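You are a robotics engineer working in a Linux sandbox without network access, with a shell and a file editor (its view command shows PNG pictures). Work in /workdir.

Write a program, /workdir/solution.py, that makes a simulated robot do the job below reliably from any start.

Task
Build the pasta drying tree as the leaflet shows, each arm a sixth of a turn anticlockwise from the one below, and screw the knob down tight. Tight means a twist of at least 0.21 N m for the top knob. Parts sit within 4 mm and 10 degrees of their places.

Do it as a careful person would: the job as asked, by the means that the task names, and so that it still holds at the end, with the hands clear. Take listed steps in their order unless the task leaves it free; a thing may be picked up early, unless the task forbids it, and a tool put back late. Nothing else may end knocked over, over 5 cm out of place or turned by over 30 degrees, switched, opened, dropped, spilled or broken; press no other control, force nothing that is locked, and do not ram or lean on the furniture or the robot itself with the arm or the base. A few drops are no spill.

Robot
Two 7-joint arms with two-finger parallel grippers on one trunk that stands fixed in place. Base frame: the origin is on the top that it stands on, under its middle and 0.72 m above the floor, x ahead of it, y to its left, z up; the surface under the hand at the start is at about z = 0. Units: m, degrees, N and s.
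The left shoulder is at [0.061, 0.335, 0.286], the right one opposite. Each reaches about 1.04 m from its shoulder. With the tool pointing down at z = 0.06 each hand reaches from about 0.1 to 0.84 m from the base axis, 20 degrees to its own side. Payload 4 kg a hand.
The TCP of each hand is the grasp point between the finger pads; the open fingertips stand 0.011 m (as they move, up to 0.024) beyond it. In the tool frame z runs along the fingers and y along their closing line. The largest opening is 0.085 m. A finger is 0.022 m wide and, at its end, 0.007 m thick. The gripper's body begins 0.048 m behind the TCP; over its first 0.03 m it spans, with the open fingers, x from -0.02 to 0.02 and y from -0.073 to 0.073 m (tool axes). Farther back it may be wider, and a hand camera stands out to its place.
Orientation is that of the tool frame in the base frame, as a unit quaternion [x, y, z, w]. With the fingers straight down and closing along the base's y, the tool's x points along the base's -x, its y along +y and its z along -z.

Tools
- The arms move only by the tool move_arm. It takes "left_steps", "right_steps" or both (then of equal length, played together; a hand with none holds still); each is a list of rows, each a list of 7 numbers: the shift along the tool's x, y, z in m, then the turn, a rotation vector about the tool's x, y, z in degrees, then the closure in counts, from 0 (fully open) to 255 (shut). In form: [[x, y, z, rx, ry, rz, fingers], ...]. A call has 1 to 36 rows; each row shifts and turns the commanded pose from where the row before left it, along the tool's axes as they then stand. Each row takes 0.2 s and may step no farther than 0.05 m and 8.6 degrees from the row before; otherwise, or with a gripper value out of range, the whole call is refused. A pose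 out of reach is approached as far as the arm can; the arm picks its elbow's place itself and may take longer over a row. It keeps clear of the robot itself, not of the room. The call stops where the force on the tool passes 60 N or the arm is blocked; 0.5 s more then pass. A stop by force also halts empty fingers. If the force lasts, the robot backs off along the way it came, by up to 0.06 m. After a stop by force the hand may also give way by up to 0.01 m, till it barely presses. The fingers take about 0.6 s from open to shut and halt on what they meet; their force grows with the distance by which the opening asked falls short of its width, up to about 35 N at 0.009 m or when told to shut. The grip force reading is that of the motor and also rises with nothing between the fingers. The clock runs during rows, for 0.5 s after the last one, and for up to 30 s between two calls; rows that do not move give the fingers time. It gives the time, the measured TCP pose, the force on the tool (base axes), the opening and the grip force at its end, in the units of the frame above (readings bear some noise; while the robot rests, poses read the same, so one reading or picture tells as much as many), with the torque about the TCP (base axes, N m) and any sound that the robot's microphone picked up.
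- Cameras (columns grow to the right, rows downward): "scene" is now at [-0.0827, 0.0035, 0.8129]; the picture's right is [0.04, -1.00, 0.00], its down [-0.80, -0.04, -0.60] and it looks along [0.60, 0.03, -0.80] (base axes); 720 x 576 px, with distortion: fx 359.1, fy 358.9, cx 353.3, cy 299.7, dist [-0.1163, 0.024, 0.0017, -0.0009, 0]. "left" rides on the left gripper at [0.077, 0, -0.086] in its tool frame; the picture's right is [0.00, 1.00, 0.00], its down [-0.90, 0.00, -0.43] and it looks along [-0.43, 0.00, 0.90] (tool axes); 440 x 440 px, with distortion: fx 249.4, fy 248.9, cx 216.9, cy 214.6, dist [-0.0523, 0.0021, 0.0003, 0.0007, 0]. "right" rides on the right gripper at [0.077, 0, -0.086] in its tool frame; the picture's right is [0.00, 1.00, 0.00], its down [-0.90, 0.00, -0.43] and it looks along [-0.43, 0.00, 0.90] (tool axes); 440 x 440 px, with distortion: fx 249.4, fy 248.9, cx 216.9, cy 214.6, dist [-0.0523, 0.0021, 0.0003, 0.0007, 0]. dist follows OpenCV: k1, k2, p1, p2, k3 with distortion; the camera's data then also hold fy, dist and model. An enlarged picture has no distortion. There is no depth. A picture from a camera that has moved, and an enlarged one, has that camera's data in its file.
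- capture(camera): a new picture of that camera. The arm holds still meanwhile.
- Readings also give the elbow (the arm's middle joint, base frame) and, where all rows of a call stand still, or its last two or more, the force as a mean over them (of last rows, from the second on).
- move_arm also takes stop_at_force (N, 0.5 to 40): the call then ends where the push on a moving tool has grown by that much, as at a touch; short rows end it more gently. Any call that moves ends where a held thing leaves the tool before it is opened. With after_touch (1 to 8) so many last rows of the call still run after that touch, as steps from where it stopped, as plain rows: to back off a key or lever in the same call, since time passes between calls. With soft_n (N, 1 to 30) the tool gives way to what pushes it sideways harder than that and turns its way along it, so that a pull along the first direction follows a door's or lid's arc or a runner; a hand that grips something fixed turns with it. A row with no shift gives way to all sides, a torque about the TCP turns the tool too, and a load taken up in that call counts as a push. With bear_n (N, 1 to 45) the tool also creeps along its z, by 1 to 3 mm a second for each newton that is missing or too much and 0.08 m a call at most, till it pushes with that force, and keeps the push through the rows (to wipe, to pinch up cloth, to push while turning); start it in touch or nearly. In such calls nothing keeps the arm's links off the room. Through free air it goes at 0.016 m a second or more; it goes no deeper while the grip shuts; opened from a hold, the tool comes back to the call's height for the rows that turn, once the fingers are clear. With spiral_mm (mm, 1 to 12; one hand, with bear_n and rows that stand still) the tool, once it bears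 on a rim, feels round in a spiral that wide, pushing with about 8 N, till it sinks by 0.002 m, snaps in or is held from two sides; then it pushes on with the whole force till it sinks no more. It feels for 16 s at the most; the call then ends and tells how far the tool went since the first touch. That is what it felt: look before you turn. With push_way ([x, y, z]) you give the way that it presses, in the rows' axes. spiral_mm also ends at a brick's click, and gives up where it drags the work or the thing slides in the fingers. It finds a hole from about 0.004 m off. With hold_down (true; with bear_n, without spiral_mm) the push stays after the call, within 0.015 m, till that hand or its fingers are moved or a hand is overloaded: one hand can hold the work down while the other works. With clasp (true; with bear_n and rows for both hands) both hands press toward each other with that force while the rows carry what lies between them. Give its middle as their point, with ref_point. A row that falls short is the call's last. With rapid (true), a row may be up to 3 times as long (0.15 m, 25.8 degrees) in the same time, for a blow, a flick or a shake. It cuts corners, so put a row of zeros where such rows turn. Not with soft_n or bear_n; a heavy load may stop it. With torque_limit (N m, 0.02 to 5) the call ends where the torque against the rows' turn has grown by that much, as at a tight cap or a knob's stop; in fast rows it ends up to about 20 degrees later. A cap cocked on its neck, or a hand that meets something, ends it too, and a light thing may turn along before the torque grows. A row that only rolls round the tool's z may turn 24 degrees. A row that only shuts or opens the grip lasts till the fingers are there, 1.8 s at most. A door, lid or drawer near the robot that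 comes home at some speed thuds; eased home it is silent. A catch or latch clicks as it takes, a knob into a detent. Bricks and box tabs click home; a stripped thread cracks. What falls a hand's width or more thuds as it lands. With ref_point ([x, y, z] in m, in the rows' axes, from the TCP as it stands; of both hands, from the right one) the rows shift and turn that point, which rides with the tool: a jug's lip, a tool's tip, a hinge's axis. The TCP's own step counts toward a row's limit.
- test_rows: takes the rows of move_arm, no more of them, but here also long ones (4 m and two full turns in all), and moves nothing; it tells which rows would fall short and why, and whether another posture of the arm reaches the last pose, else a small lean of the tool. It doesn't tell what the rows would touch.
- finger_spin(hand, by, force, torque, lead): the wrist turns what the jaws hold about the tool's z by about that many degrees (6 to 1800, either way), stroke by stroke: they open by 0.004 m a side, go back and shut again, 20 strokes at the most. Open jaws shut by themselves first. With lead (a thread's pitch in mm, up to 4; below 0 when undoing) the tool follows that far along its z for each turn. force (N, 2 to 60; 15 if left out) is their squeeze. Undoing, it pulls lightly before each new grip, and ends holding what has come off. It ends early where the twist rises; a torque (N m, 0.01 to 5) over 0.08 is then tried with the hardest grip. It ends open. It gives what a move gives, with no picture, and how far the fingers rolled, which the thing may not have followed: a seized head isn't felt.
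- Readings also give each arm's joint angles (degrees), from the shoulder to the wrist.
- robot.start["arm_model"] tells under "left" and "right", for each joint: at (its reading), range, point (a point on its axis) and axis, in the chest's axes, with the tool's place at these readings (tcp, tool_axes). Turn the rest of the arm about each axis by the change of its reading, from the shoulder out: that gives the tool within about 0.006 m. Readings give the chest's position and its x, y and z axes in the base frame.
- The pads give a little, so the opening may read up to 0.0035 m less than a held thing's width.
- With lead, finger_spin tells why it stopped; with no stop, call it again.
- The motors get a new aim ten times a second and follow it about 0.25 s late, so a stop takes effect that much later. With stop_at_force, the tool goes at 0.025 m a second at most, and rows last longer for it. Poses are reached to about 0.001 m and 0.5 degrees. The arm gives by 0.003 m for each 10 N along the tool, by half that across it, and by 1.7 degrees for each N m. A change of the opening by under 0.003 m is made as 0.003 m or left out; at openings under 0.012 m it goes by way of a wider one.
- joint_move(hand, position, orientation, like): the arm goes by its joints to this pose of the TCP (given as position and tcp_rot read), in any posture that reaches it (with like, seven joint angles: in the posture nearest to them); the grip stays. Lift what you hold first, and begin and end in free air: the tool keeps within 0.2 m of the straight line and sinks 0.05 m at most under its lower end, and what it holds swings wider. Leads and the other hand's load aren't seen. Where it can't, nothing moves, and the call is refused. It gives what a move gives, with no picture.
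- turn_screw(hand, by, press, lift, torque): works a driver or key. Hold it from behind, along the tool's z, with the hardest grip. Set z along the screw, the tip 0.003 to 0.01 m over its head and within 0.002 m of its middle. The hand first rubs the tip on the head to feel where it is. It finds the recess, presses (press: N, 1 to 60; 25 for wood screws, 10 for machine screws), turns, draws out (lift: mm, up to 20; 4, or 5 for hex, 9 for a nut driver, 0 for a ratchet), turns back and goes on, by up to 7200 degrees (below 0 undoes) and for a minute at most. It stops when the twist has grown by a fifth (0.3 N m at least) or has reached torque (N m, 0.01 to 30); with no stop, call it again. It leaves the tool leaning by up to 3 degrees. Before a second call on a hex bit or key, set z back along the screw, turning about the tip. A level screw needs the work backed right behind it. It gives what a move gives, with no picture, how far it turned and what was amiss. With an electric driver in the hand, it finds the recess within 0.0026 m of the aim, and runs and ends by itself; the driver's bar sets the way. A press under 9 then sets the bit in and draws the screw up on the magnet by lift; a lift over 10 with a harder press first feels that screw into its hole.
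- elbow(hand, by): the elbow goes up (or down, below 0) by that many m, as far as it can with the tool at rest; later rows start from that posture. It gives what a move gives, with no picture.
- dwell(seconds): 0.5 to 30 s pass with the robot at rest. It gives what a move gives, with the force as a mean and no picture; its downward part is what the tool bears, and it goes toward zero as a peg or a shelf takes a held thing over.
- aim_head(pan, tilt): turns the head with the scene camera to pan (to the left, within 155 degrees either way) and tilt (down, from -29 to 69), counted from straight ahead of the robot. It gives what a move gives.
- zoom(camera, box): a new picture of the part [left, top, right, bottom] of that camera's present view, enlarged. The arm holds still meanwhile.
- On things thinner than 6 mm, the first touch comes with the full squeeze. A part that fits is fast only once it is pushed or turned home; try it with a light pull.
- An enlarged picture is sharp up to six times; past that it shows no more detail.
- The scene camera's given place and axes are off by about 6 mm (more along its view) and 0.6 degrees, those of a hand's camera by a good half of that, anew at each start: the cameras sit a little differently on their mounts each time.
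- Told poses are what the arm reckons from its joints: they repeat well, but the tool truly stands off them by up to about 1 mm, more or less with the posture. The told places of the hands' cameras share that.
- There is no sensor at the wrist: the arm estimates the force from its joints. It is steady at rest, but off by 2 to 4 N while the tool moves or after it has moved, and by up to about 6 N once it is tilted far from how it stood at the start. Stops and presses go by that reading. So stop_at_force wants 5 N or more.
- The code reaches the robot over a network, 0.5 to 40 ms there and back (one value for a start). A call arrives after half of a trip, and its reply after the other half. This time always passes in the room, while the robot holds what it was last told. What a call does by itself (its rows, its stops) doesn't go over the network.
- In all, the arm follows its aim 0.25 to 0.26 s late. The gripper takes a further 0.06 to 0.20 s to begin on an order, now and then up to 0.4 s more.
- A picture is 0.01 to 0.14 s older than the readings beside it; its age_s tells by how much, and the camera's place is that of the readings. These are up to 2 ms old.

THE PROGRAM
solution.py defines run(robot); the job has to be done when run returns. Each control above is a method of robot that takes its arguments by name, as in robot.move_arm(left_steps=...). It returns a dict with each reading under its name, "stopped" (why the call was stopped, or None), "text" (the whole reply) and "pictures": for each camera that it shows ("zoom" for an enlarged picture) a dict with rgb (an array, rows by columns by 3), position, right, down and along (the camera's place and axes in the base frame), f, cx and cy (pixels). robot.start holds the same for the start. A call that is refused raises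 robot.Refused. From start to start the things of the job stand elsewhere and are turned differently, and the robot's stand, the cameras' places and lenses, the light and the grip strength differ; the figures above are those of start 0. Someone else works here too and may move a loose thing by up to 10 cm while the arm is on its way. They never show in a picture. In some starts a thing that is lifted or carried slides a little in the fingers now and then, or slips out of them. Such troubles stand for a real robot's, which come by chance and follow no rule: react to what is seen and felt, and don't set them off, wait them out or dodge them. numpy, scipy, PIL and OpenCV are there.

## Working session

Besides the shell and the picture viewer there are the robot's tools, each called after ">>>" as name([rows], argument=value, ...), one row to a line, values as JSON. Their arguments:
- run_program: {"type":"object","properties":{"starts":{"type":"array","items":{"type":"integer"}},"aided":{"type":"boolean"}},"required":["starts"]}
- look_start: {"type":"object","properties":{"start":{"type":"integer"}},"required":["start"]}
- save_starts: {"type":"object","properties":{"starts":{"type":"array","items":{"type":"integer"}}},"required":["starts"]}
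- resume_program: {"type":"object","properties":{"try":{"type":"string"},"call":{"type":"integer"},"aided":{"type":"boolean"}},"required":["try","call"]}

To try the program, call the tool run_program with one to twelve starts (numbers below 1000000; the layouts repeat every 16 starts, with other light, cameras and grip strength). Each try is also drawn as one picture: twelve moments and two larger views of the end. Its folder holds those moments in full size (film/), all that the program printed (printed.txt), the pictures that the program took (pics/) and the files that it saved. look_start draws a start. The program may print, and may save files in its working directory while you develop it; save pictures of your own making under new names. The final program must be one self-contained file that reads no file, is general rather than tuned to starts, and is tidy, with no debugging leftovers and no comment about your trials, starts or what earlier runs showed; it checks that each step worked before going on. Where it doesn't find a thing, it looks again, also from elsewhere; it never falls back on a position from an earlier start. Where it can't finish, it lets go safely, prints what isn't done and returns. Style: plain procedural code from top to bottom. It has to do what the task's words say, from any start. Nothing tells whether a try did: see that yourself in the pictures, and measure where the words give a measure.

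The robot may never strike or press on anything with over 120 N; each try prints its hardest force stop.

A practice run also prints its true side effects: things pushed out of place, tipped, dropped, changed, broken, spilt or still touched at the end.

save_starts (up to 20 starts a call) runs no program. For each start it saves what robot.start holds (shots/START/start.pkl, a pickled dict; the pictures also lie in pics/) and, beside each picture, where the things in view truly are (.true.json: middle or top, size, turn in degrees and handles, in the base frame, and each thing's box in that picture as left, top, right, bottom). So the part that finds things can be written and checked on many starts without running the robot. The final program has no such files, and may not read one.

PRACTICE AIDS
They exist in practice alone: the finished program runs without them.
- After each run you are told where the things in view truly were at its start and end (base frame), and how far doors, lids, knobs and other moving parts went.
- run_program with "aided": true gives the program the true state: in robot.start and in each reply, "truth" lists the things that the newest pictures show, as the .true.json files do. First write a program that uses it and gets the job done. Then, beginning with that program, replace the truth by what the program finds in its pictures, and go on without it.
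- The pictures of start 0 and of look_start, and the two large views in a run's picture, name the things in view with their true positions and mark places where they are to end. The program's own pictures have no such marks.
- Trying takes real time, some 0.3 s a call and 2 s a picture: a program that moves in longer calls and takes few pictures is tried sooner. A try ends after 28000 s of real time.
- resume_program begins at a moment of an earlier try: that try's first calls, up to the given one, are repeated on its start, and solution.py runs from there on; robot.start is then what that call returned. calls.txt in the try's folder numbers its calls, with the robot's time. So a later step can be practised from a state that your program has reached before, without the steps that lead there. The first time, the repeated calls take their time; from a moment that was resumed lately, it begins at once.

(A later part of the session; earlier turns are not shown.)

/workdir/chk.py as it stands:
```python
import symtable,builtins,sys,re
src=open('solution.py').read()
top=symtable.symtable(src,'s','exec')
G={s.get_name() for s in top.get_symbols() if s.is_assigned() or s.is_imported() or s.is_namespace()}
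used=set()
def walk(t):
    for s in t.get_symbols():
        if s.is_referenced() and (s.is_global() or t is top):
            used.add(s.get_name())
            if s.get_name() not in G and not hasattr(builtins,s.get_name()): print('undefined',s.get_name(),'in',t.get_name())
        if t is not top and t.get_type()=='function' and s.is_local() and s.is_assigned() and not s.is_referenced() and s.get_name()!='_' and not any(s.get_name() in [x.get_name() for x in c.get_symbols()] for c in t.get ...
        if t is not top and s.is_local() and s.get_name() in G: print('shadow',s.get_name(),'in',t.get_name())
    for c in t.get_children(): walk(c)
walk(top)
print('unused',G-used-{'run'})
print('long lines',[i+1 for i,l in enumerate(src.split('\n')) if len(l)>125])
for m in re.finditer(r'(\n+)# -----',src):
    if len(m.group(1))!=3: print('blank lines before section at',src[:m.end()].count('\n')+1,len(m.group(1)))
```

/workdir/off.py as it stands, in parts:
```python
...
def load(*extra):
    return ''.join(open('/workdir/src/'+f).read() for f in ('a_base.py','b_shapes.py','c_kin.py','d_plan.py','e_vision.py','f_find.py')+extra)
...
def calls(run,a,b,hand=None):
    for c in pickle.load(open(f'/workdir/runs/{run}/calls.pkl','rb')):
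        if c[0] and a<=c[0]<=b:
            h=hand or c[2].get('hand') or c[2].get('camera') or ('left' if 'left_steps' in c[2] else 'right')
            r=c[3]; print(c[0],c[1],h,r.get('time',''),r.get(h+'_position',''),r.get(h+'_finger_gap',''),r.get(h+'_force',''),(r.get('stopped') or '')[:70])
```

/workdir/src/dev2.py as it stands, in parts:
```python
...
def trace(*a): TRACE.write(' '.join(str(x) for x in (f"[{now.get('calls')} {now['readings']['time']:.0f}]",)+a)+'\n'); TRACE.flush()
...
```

>>> run_program(starts=[128,129,130,131,132,133,134,135,154,156])

```text
start 128: the program ran to its end; ended at 851 s after 423 calls; force stops 0; side effects: none; picture: runs/033_start128/film.png
truly, at the start (base frame, m): pasta tree foot middle [0.594, 0.147, 0.027], turned 100.0 degrees; wooden column middle [0.504, 0.311, 0.023], turned 90.0 degrees; hex spindle middle [0.5, 0.38, 0.022], turned 90.0 degrees; drying arm middle [0.599, -0.334, 0.007], turned 1.0 degrees; spacer ring middle [0.623, 0.541, 0.012], turned -74.0 degrees; drying arm middle [0.515, -0.254, 0.015], turned -3.0 degrees; spacer ring middle [0.564, 0.53, 0.015], turned 104.0 degrees; drying arm middle [0.551, -0.213, 0.015], turned 177.0 degrees; spacer ring middle [0.621, 0.424, 0.015], turned 35.0 degrees; drying arm middle [0.52, -0.169, 0.015], turned -3.0 degrees; spacer ring middle [0.374, 0.413, 0.015], turned 180.0 degrees; drying arm middle [0.556, -0.128, 0.015], turned 177.0 degrees; spacer ring middle [0.544, 0.467, 0.015], turned -136.0 degrees; drying arm middle [0.525, -0.083, 0.015], turned -3.0 degrees; top knob middle [0.627, 0.487, 0.027], turned 71.0 degrees; pasta tree leaflet middle [0.207, 0.01, 0.133], turned 103.0 degrees
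truly, at the end (base frame, m): pasta tree foot middle [0.594, 0.147, 0.027], turned 100.0 degrees; wooden column middle [0.594, 0.147, 0.098], turned -144.0 degrees; hex spindle middle [0.594, 0.148, 0.243], turned -140.0 degrees; drying arm middle [0.533, 0.107, 0.319], turned -146.0 degrees; spacer ring middle [0.594, 0.148, 0.305], turned -141.0 degrees; drying arm middle [0.528, 0.179, 0.291], turned 154.0 degrees; spacer ring middle [0.593, 0.147, 0.277], turned 52.0 degrees; drying arm middle [0.586, 0.22, 0.263], turned 96.0 degrees; spacer ring middle [0.593, 0.148, 0.193], turned -1.0 degrees; drying arm middle [0.651, 0.193, 0.235], turned 38.0 degrees; spacer ring middle [0.594, 0.148, 0.249], turned 138.0 degrees; drying arm middle [0.663, 0.123, 0.207], turned -19.0 degrees; spacer ring middle [0.594, 0.148, 0.221], turned -155.0 degrees; drying arm middle [0.608, 0.076, 0.179], turned -79.0 degrees; top knob middle [0.594, 0.148, 0.345], turned -92.0 degrees; arm board middle [0.536, -0.19, 0.004], turned 87.0 degrees
The tree is built and its knob is tight.

start 129: the program ran to its end; ended at 871 s after 428 calls; force stops 0; side effects: none; picture: runs/033_start129/film.png
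truly, at the start (base frame, m): pasta tree foot middle [0.45, 0.075, 0.027], turned 90.0 degrees; wooden column middle [0.48, 0.296, 0.023], turned 90.0 degrees; hex spindle middle [0.474, 0.365, 0.022], turned 90.0 degrees; drying arm middle [0.528, -0.358, 0.013], turned 169.0 degrees; spacer ring middle [0.329, 0.281, 0.012], turned -24.0 degrees; drying arm middle [0.468, -0.29, 0.015], turned -3.0 degrees; spacer ring middle [0.532, 0.249, 0.011], turned 13.0 degrees; drying arm middle [0.504, -0.249, 0.015], turned 177.0 degrees; spacer ring middle [0.345, 0.352, 0.015], turned -19.0 degrees; drying arm middle [0.473, -0.204, 0.015], turned -3.0 degrees; spacer ring middle [0.601, 0.536, 0.007], turned -172.0 degrees; drying arm middle [0.639, -0.135, 0.013], turned 58.0 degrees; spacer ring middle [0.33, 0.472, 0.013], turned 48.0 degrees; drying arm middle [0.482, -0.14, 0.015], turned 11.0 degrees; top knob middle [0.572, 0.471, 0.027], turned -90.0 degrees; arm board middle [0.489, -0.226, 0.004], turned 87.0 degrees
truly, at the end (base frame, m): pasta tree foot middle [0.45, 0.075, 0.027], turned 90.0 degrees; wooden column middle [0.45, 0.075, 0.098], turned 154.0 degrees; hex spindle middle [0.45, 0.075, 0.243], turned 156.0 degrees; drying arm middle [0.386, 0.11, 0.319], turned 151.0 degrees; spacer ring middle [0.45, 0.075, 0.221], turned 58.0 degrees; drying arm middle [0.451, 0.148, 0.291], turned 89.0 degrees; spacer ring middle [0.449, 0.074, 0.193], turned 27.0 degrees; drying arm middle [0.512, 0.113, 0.263], turned 32.0 degrees; spacer ring middle [0.45, 0.075, 0.249], turned 17.0 degrees; drying arm middle [0.456, 0.002, 0.207], turned -86.0 degrees; spacer ring middle [0.45, 0.075, 0.305], turned 11.0 degrees; drying arm middle [0.515,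 0.041, 0.235], turned -28.0 degrees; spacer ring middle [0.45, 0.075, 0.277], turned -121.0 degrees; drying arm middle [0.391, 0.031, 0.179], turned -144.0 degrees; top knob middle [0.45, 0.075, 0.345], turned 109.0 degrees; arm board middle [0.489, -0.226, 0.004], turned 87.0 degrees
The tree is built and its knob is tight.

start 130: the program ran to its end; ended at 832 s after 423 calls; force stops 0; side effects: none; picture: runs/033_start130/film.png
truly, at the start (base frame, m): pasta tree foot middle [0.52, 0.159, 0.027], turned 89.0 degrees; wooden column middle [0.53, 0.346, 0.023], turned 90.0 degrees; hex spindle middle [0.524, 0.415, 0.022], turned 90.0 degrees; drying arm middle [0.564, -0.299, 0.015], turned -180.0 degrees; spacer ring middle [0.656, 0.507, 0.015], turned -152.0 degrees; drying arm middle [0.53, -0.257, 0.015], turned 0.0 degrees; spacer ring middle [0.666, 0.566, 0.012], turned 141.0 degrees; drying arm middle [0.564, -0.213, 0.015], turned -180.0 degrees; spacer ring middle [0.369, 0.579, 0.007], turned 55.0 degrees; drying arm middle [0.53, -0.171, 0.015], turned 0.0 degrees; spacer ring middle [0.658, 0.306, 0.012], turned -93.0 degrees; drying arm middle [0.564, -0.127, 0.015], turned -180.0 degrees; spacer ring middle [0.534, 0.301, 0.011], turned 23.0 degrees; drying arm middle [0.53, -0.085, 0.015], turned 0.0 degrees; top knob middle [0.563, 0.587, 0.019], turned -112.0 degrees; spindle board middle [0.525, 0.44, 0.012], turned 90.0 degrees
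truly, at the end (base frame, m): pasta tree foot middle [0.52, 0.159, 0.027], turned 89.0 degrees; wooden column middle [0.52, 0.159, 0.098], turned -150.0 degrees; hex spindle middle [0.52, 0.159, 0.243], turned 151.0 degrees; drying arm middle [0.455, 0.124, 0.319], turned -152.0 degrees; spacer ring middle [0.52, 0.159, 0.249], turned -170.0 degrees; drying arm middle [0.46, 0.2, 0.291], turned 146.0 degrees; spacer ring middle [0.519, 0.159, 0.277], turned 55.0 degrees; drying arm middle [0.523, 0.232, 0.263], turned 87.0 degrees; spacer ring middle [0.52, 0.158, 0.305], turned 26.0 degrees; drying arm middle [0.583, 0.195, 0.235], turned 29.0 degrees; spacer ring middle [0.52, 0.159, 0.221], turned -105.0 degrees; drying arm middle [0.583, 0.123, 0.207], turned -30.0 degrees; spacer ring middle [0.52, 0.158, 0.193], turned 46.0 degrees; drying arm middle [0.522, 0.086, 0.179], turned -88.0 degrees; top knob middle [0.52, 0.159, 0.345], turned 168.0 degrees; arm board middle [0.547, -0.192, 0.004], turned 90.0 degrees
The tree is built and its knob is tight.

start 131: the program ran to its end; ended at 933 s after 470 calls; force stops 0; side effects: none; picture: runs/033_start131/film.png
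truly, at the start (base frame, m): pasta tree foot middle [0.594, 0.072, 0.027], turned 3.0 degrees; wooden column middle [0.516, 0.346, 0.023], turned 80.0 degrees; hex spindle middle [0.524, 0.415, 0.022], turned 80.0 degrees; drying arm middle [0.493, -0.335, 0.015], turned -175.0 degrees; spacer ring middle [0.492, 0.47, 0.015], turned -51.0 degrees; drying arm middle [0.528, -0.247, 0.015], turned 1.0 degrees; spacer ring middle [0.667, 0.388, 0.013], turned 28.0 degrees; drying arm middle [0.675, -0.282, 0.007], turned -90.0 degrees; spacer ring middle [0.563, 0.511, 0.015], turned 10.0 degrees; drying arm middle [0.502, -0.197, 0.015], turned 2.0 degrees; spacer ring middle [0.628, 0.329, 0.015], turned -118.0 degrees; drying arm middle [0.534, -0.153, 0.015], turned -178.0 degrees; drying arm middle [0.499, -0.111, 0.015], turned 2.0 degrees; top knob middle [0.516, 0.563, 0.027], turned -138.0 degrees; arm board middle [0.52, -0.218, 0.004], turned 92.0 degrees; pasta tree leaflet middle [0.213, 0.032, 0.133], turned 93.0 degrees
truly, at the end (base frame, m): pasta tree foot middle [0.594, 0.072, 0.027], turned 3.0 degrees; wooden column middle [0.594, 0.073, 0.098], turned -176.0 degrees; hex spindle middle [0.594, 0.073, 0.243], turned -176.0 degrees; drying arm middle [0.556, 0.135, 0.319], turned 121.0 degrees; spacer ring middle [0.594, 0.073, 0.277], turned 46.0 degrees; drying arm middle [0.631, 0.136, 0.291], turned 60.0 degrees; spacer ring middle [0.594, 0.073, 0.221], turned 34.0 degrees; drying arm middle [0.635, 0.013, 0.235], turned -56.0 degrees; spacer ring middle [0.594, 0.073, 0.305], turned -72.0 degrees; drying arm middle [0.667, 0.076, 0.263], turned 3.0 degrees; spacer ring middle [0.593, 0.073, 0.193], turned -128.0 degrees; drying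 arm middle [0.521, 0.066, 0.179], turned -175.0 degrees; spacer ring middle [0.594, 0.073, 0.249], turned 25.0 degrees; drying arm middle [0.563, 0.007, 0.207], turned -115.0 degrees; top knob middle [0.594, 0.073, 0.345], turned 145.0 degrees; arm board middle [0.52, -0.218, 0.004], turned 92.0 degrees
Setback: a move was stopped (stopped (right hand): the held thing left the tool; the commanded pose is now the measured one).
Setback: a move was stopped (stopped (left hand): the held thing left the tool; the commanded pose is now the measured one).
The tree is built and its knob is tight.

start 132: the program ran to its end; ended at 983 s after 493 calls; force stops 0; side effects: none; picture: runs/033_start132/film.png
truly, at the start (base frame, m): pasta tree foot middle [0.475, 0.113, 0.027], turned 103.0 degrees; wooden column middle [0.484, 0.307, 0.023], turned 92.0 degrees; hex spindle middle [0.477, 0.376, 0.022], turned 92.0 degrees; drying arm middle [0.487, -0.369, 0.015], turned 176.0 degrees; spacer ring middle [0.366, 0.243, 0.007], turned 109.0 degrees; drying arm middle [0.456, -0.323, 0.015], turned -4.0 degrees; spacer ring middle [0.598, 0.44, 0.015], turned 35.0 degrees; drying arm middle [0.493, -0.283, 0.015], turned 176.0 degrees; spacer ring middle [0.614, 0.531, 0.012], turned 32.0 degrees; drying arm middle [0.462, -0.238, 0.015], turned -4.0 degrees; spacer ring middle [0.62, 0.273, 0.011], turned 60.0 degrees; drying arm middle [0.499, -0.197, 0.015], turned 176.0 degrees; spacer ring middle [0.598, 0.321, 0.015], turned 118.0 degrees; drying arm middle [0.468, -0.152, 0.015], turned -4.0 degrees; top knob middle [0.419, 0.491, 0.027], turned -64.0 degrees; spindle board middle [0.476, 0.401, 0.012], turned 92.0 degrees
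truly, at the end (base frame, m): pasta tree foot middle [0.475, 0.113, 0.027], turned 103.0 degrees; wooden column middle [0.475, 0.113, 0.098], turned 159.0 degrees; hex spindle middle [0.475, 0.113, 0.243], turned 163.0 degrees; drying arm middle [0.418, 0.068, 0.319], turned -142.0 degrees; spacer ring middle [0.475, 0.113, 0.193], turned 119.0 degrees; drying arm middle [0.407, 0.141, 0.291], turned 157.0 degrees; spacer ring middle [0.475, 0.113, 0.277], turned 3.0 degrees; drying arm middle [0.461, 0.185, 0.263], turned 100.0 degrees; spacer ring middle [0.475, 0.113, 0.305], turned -42.0 degrees; drying arm middle [0.529, 0.162, 0.235], turned 42.0 degrees; spacer ring middle [0.475, 0.114, 0.221], turned 33.0 degrees; drying arm middle [0.545, 0.093, 0.207], turned -16.0 degrees; spacer ring middle [0.475, 0.114, 0.249], turned 96.0 degrees; drying arm middle [0.493, 0.042, 0.179], turned -76.0 degrees; top knob middle [0.475, 0.113, 0.345], turned -156.0 degrees; arm board middle [0.478, -0.26, 0.004], turned 86.0 degrees
Setback: the arm has shifted in the fingers.
Setback: a move was stopped (stopped (right hand): the held thing left the tool; the commanded pose is now the measured one).
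Setback: a move was stopped (stopped (right hand): the held thing left the tool; the commanded pose is now the measured one).
Setback: a move was stopped (stopped in row 3 (right hand): the held thing left the tool; the commanded pose is now the measured one).
The tree is built and its knob is tight.

start 133: the program ran to its end; ended at 896 s after 430 calls; force stops 0; side effects: none; picture: runs/033_start133/film.png
truly, at the start (base frame, m): pasta tree foot middle [0.541, 0.078, 0.027], turned 165.0 degrees; wooden column middle [0.479, 0.311, 0.023], turned 87.0 degrees; hex spindle middle [0.478, 0.38, 0.022], turned 87.0 degrees; drying arm middle [0.492, -0.348, 0.015], turned 180.0 degrees; spacer ring middle [0.605, 0.313, 0.015], turned 170.0 degrees; drying arm middle [0.458, -0.305, 0.015], turned 0.0 degrees; spacer ring middle [0.334, 0.416, 0.012], turned 61.0 degrees; drying arm middle [0.492, -0.262, 0.015], turned 180.0 degrees; spacer ring middle [0.524, 0.243, 0.007], turned 6.0 degrees; drying arm middle [0.458, -0.219, 0.015], turned 0.0 degrees; spacer ring middle [0.372, 0.294, 0.015], turned -12.0 degrees; drying arm middle [0.625, -0.126, 0.012], turned 74.0 degrees; spacer ring middle [0.581, 0.248, 0.007], turned 73.0 degrees; drying arm middle [0.458, -0.133, 0.015], turned 0.0 degrees; top knob middle [0.592, 0.501, 0.027], turned -57.0 degrees; spindle board middle [0.48, 0.405, 0.012], turned 87.0 degrees
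truly, at the end (base frame, m): pasta tree foot middle [0.541, 0.078, 0.027], turned 165.0 degrees; wooden column middle [0.541, 0.078, 0.098], turned 169.0 degrees; hex spindle middle [0.541, 0.078, 0.243], turned 168.0 degrees; drying arm middle [0.487, 0.028, 0.319], turned -137.0 degrees; spacer ring middle [0.541, 0.078, 0.249], turned 156.0 degrees; drying arm middle [0.472, 0.102, 0.291], turned 161.0 degrees; spacer ring middle [0.541, 0.078, 0.305], turned -112.0 degrees; drying arm middle [0.523, 0.149, 0.263], turned 104.0 degrees; spacer ring middle [0.541, 0.078, 0.193], turned 17.0 degrees; drying arm middle [0.591, 0.132, 0.235], turned 47.0 degrees; spacer ring middle [0.541, 0.078, 0.277], turned -6.0 degrees; drying arm middle [0.612, 0.063, 0.207], turned -12.0 degrees; spacer ring middle [0.541, 0.079, 0.221], turned 78.0 degrees; drying arm middle [0.563, 0.008, 0.179], turned -72.0 degrees; top knob middle [0.541, 0.078, 0.345], turned 137.0 degrees; arm board middle [0.475, -0.24, 0.004], turned 90.0 degrees
Setback: the ring lies otherwise than it seemed.
The tree is built and its knob is tight.

start 134: the program ran to its end; ended at 906 s after 447 calls; force stops 0; side effects: none; picture: runs/033_start134/film.png
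truly, at the start (base frame, m): pasta tree foot middle [0.465, 0.028, 0.027], turned 80.0 degrees; wooden column middle [0.499, 0.19, 0.023], turned 88.0 degrees; hex spindle middle [0.497, 0.259, 0.022], turned 88.0 degrees; drying arm middle [0.57, -0.48, 0.014], turned -174.0 degrees; spacer ring middle [0.328, 0.147, 0.007], turned 95.0 degrees; drying arm middle [0.336, -0.48, 0.013], turned 165.0 degrees; spacer ring middle [0.632, 0.263, 0.015], turned -130.0 degrees; drying arm middle [0.483, -0.381, 0.015], turned -180.0 degrees; spacer ring middle [0.464, 0.399, 0.015], turned -110.0 degrees; drying arm middle [0.449, -0.338, 0.015], turned 0.0 degrees; spacer ring middle [0.589, 0.42, 0.011], turned 148.0 degrees; drying arm middle [0.598, -0.235, 0.013], turned 93.0 degrees; spacer ring middle [0.598, 0.196, 0.015], turned 5.0 degrees; drying arm middle [0.449, -0.252, 0.015], turned 0.0 degrees; top knob middle [0.338, 0.324, 0.015], turned 88.0 degrees; arm board middle [0.466, -0.359, 0.004], turned 90.0 degrees
truly, at the end (base frame, m): pasta tree foot middle [0.465, 0.028, 0.027], turned 80.0 degrees; wooden column middle [0.465, 0.028, 0.098], turned 16.0 degrees; hex spindle middle [0.465, 0.028, 0.243], turned 142.0 degrees; drying arm middle [0.448, -0.043, 0.319], turned -103.0 degrees; spacer ring middle [0.465, 0.028, 0.193], turned 138.0 degrees; drying arm middle [0.395, 0.008, 0.291], turned -164.0 degrees; spacer ring middle [0.465, 0.028, 0.249], turned -146.0 degrees; drying arm middle [0.409, 0.076, 0.263], turned 139.0 degrees; spacer ring middle [0.465, 0.028, 0.277], turned 133.0 degrees; drying arm middle [0.475, 0.101, 0.235], turned 82.0 degrees; spacer ring middle [0.466, 0.028, 0.305], turned 87.0 degrees; drying arm middle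 [0.533, 0.055, 0.207], turned 22.0 degrees; spacer ring middle [0.465, 0.028, 0.221], turned -2.0 degrees; drying arm middle [0.523, -0.016, 0.179], turned -37.0 degrees; top knob middle [0.465, 0.028, 0.345], turned -78.0 degrees; arm board middle [0.466, -0.359, 0.004], turned 90.0 degrees
Setback: the arm is not where it was.
The tree is built and its knob is tight.

start 135: the program ran to its end; ended at 976 s after 483 calls; force stops 0; side effects: none; picture: runs/033_start135/film.png
truly, at the start (base frame, m): pasta tree foot middle [0.544, 0.091, 0.027], turned 173.0 degrees; wooden column middle [0.499, 0.305, 0.023], turned 93.0 degrees; hex spindle middle [0.49, 0.374, 0.022], turned 93.0 degrees; drying arm middle [0.51, -0.345, 0.015], turned -177.0 degrees; spacer ring middle [0.402, 0.247, 0.007], turned 35.0 degrees; drying arm middle [0.474, -0.304, 0.015], turned 3.0 degrees; spacer ring middle [0.635, 0.479, 0.011], turned -18.0 degrees; drying arm middle [0.506, -0.259, 0.015], turned -177.0 degrees; spacer ring middle [0.375, 0.306, 0.015], turned -125.0 degrees; drying arm middle [0.47, -0.218, 0.015], turned 3.0 degrees; spacer ring middle [0.324, 0.531, 0.007], turned 177.0 degrees; drying arm middle [0.622, -0.187, 0.014], turned -95.0 degrees; spacer ring middle [0.368, 0.441, 0.015], turned -14.0 degrees; drying arm middle [0.466, -0.132, 0.015], turned 3.0 degrees; top knob middle [0.444, 0.525, 0.027], turned -2.0 degrees; spindle board middle [0.49, 0.399, 0.012], turned 93.0 degrees
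truly, at the end (base frame, m): pasta tree foot middle [0.544, 0.091, 0.027], turned 173.0 degrees; wooden column middle [0.544, 0.092, 0.098], turned 174.0 degrees; hex spindle middle [0.544, 0.092, 0.243], turned 175.0 degrees; drying arm middle [0.498, 0.034, 0.319], turned -129.0 degrees; spacer ring middle [0.543, 0.091, 0.193], turned 5.0 degrees; drying arm middle [0.472, 0.106, 0.291], turned 169.0 degrees; spacer ring middle [0.544, 0.092, 0.277], turned -93.0 degrees; drying arm middle [0.516, 0.159, 0.263], turned 112.0 degrees; spacer ring middle [0.544, 0.092, 0.221], turned 173.0 degrees; drying arm middle [0.587, 0.151, 0.235], turned 54.0 degrees; spacer ring middle [0.544, 0.092, 0.305], turned 136.0 degrees; drying arm middle [0.575, 0.026, 0.179], turned -65.0 degrees; spacer ring middle [0.544, 0.092, 0.249], turned -90.0 degrees; drying arm middle [0.616, 0.085, 0.207], turned -5.0 degrees; top knob middle [0.544, 0.092, 0.345], turned -124.0 degrees; arm board middle [0.488, -0.239, 0.004], turned 93.0 degrees
Setback: the fingers did not close on the arm.
Setback: the knob is not where it was.
The tree is built and its knob is tight.

start 154: the program ran to its end; ended at 958 s after 481 calls; force stops 0; side effects: none; picture: runs/033_start154/film.png
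truly, at the start (base frame, m): pasta tree foot middle [0.577, 0.098, 0.027], turned 80.0 degrees; wooden column middle [0.53, 0.346, 0.023], turned 90.0 degrees; hex spindle middle [0.525, 0.415, 0.022], turned 90.0 degrees; drying arm middle [0.589, -0.285, 0.015], turned -179.0 degrees; spacer ring middle [0.59, 0.294, 0.007], turned 31.0 degrees; drying arm middle [0.554, -0.243, 0.015], turned 1.0 degrees; spacer ring middle [0.501, 0.577, 0.012], turned -62.0 degrees; drying arm middle [0.587, -0.199, 0.015], turned -179.0 degrees; spacer ring middle [0.656, 0.409, 0.015], turned 13.0 degrees; drying arm middle [0.552, -0.157, 0.015], turned 1.0 degrees; spacer ring middle [0.368, 0.409, 0.007], turned -32.0 degrees; drying arm middle [0.585, -0.113, 0.015], turned -179.0 degrees; spacer ring middle [0.671, 0.484, 0.013], turned 67.0 degrees; drying arm middle [0.55, -0.071, 0.015], turned 1.0 degrees; top knob middle [0.373, 0.575, 0.019], turned 109.0 degrees; pasta tree leaflet middle [0.191, 0.038, 0.133], turned 92.0 degrees
truly, at the end (base frame, m): pasta tree foot middle [0.577, 0.098, 0.027], turned 80.0 degrees; wooden column middle [0.577, 0.098, 0.098], turned -158.0 degrees; hex spindle middle [0.577, 0.098, 0.243], turned -157.0 degrees; drying arm middle [0.507, 0.076, 0.319], turned -162.0 degrees; spacer ring middle [0.577, 0.097, 0.193], turned 41.0 degrees; drying arm middle [0.524, 0.148, 0.291], turned 136.0 degrees; spacer ring middle [0.577, 0.097, 0.305], turned -156.0 degrees; drying arm middle [0.59, 0.17, 0.263], turned 80.0 degrees; spacer ring middle [0.577, 0.098, 0.221], turned -26.0 degrees; drying arm middle [0.645, 0.126, 0.235], turned 22.0 degrees; spacer ring middle [0.577, 0.098, 0.249], turned -165.0 degrees; drying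 arm middle [0.636, 0.055, 0.207], turned -36.0 degrees; spacer ring middle [0.577, 0.098, 0.277], turned 16.0 degrees; drying arm middle [0.569, 0.025, 0.179], turned -96.0 degrees; top knob middle [0.577, 0.098, 0.345], turned -103.0 degrees; arm board middle [0.569, -0.178, 0.004], turned 91.0 degrees
Setback: a move was stopped (stopped (right hand): the held thing left the tool; the commanded pose is now the measured one).
Setback: a move was stopped (stopped (right hand): the held thing left the tool; the commanded pose is now the measured one).
The tree is built and its knob is tight.

start 156: the program ran to its end; ended at 851 s after 427 calls; force stops 0; side effects: none; picture: runs/033_start156/film.png
truly, at the start (base frame, m): pasta tree foot middle [0.576, 0.109, 0.027], turned -1.0 degrees; wooden column middle [0.545, 0.349, 0.023], turned 88.0 degrees; hex spindle middle [0.543, 0.418, 0.022], turned 88.0 degrees; drying arm middle [0.562, -0.298, 0.015], turned 180.0 degrees; spacer ring middle [0.681, 0.362, 0.015], turned -168.0 degrees; drying arm middle [0.528, -0.255, 0.015], turned 0.0 degrees; spacer ring middle [0.682, 0.496, 0.015], turned 173.0 degrees; drying arm middle [0.562, -0.212, 0.015], turned 180.0 degrees; spacer ring middle [0.468, 0.569, 0.015], turned 95.0 degrees; drying arm middle [0.529, -0.169, 0.015], turned 0.0 degrees; spacer ring middle [0.618, 0.545, 0.015], turned 180.0 degrees; drying arm middle [0.563, -0.126, 0.015], turned 180.0 degrees; spacer ring middle [0.428, 0.475, 0.015], turned 80.0 degrees; drying arm middle [0.529, -0.083, 0.015], turned 0.0 degrees; top knob middle [0.388, 0.218, 0.015], turned -77.0 degrees; pasta tree leaflet middle [0.184, 0.031, 0.133], turned 97.0 degrees
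truly, at the end (base frame, m): pasta tree foot middle [0.576, 0.109, 0.027], turned -1.0 degrees; wooden column middle [0.576, 0.109, 0.098], turned 179.0 degrees; hex spindle middle [0.576, 0.109, 0.243], turned -176.0 degrees; drying arm middle [0.503, 0.114, 0.291], turned 177.0 degrees; spacer ring middle [0.576, 0.109, 0.193], turned 171.0 degrees; drying arm middle [0.54, 0.173, 0.263], turned 119.0 degrees; spacer ring middle [0.575, 0.109, 0.249], turned 136.0 degrees; drying arm middle [0.607, 0.176, 0.235], turned 65.0 degrees; spacer ring middle [0.576, 0.109, 0.305], turned 73.0 degrees; drying arm middle [0.648, 0.117, 0.207], turned 6.0 degrees; spacer ring middle [0.575, 0.109, 0.277], turned 144.0 degrees; drying arm middle [0.537, 0.048, 0.319], turned -122.0 degrees; spacer ring middle [0.575, 0.109, 0.221], turned -13.0 degrees; drying arm middle [0.619, 0.051, 0.179], turned -54.0 degrees; top knob middle [0.576, 0.109, 0.345], turned -170.0 degrees; arm board middle [0.546, -0.191, 0.004], turned 90.0 degrees
Setback: the fingers ran into something at the arm.
The tree is built and its knob is tight.
```

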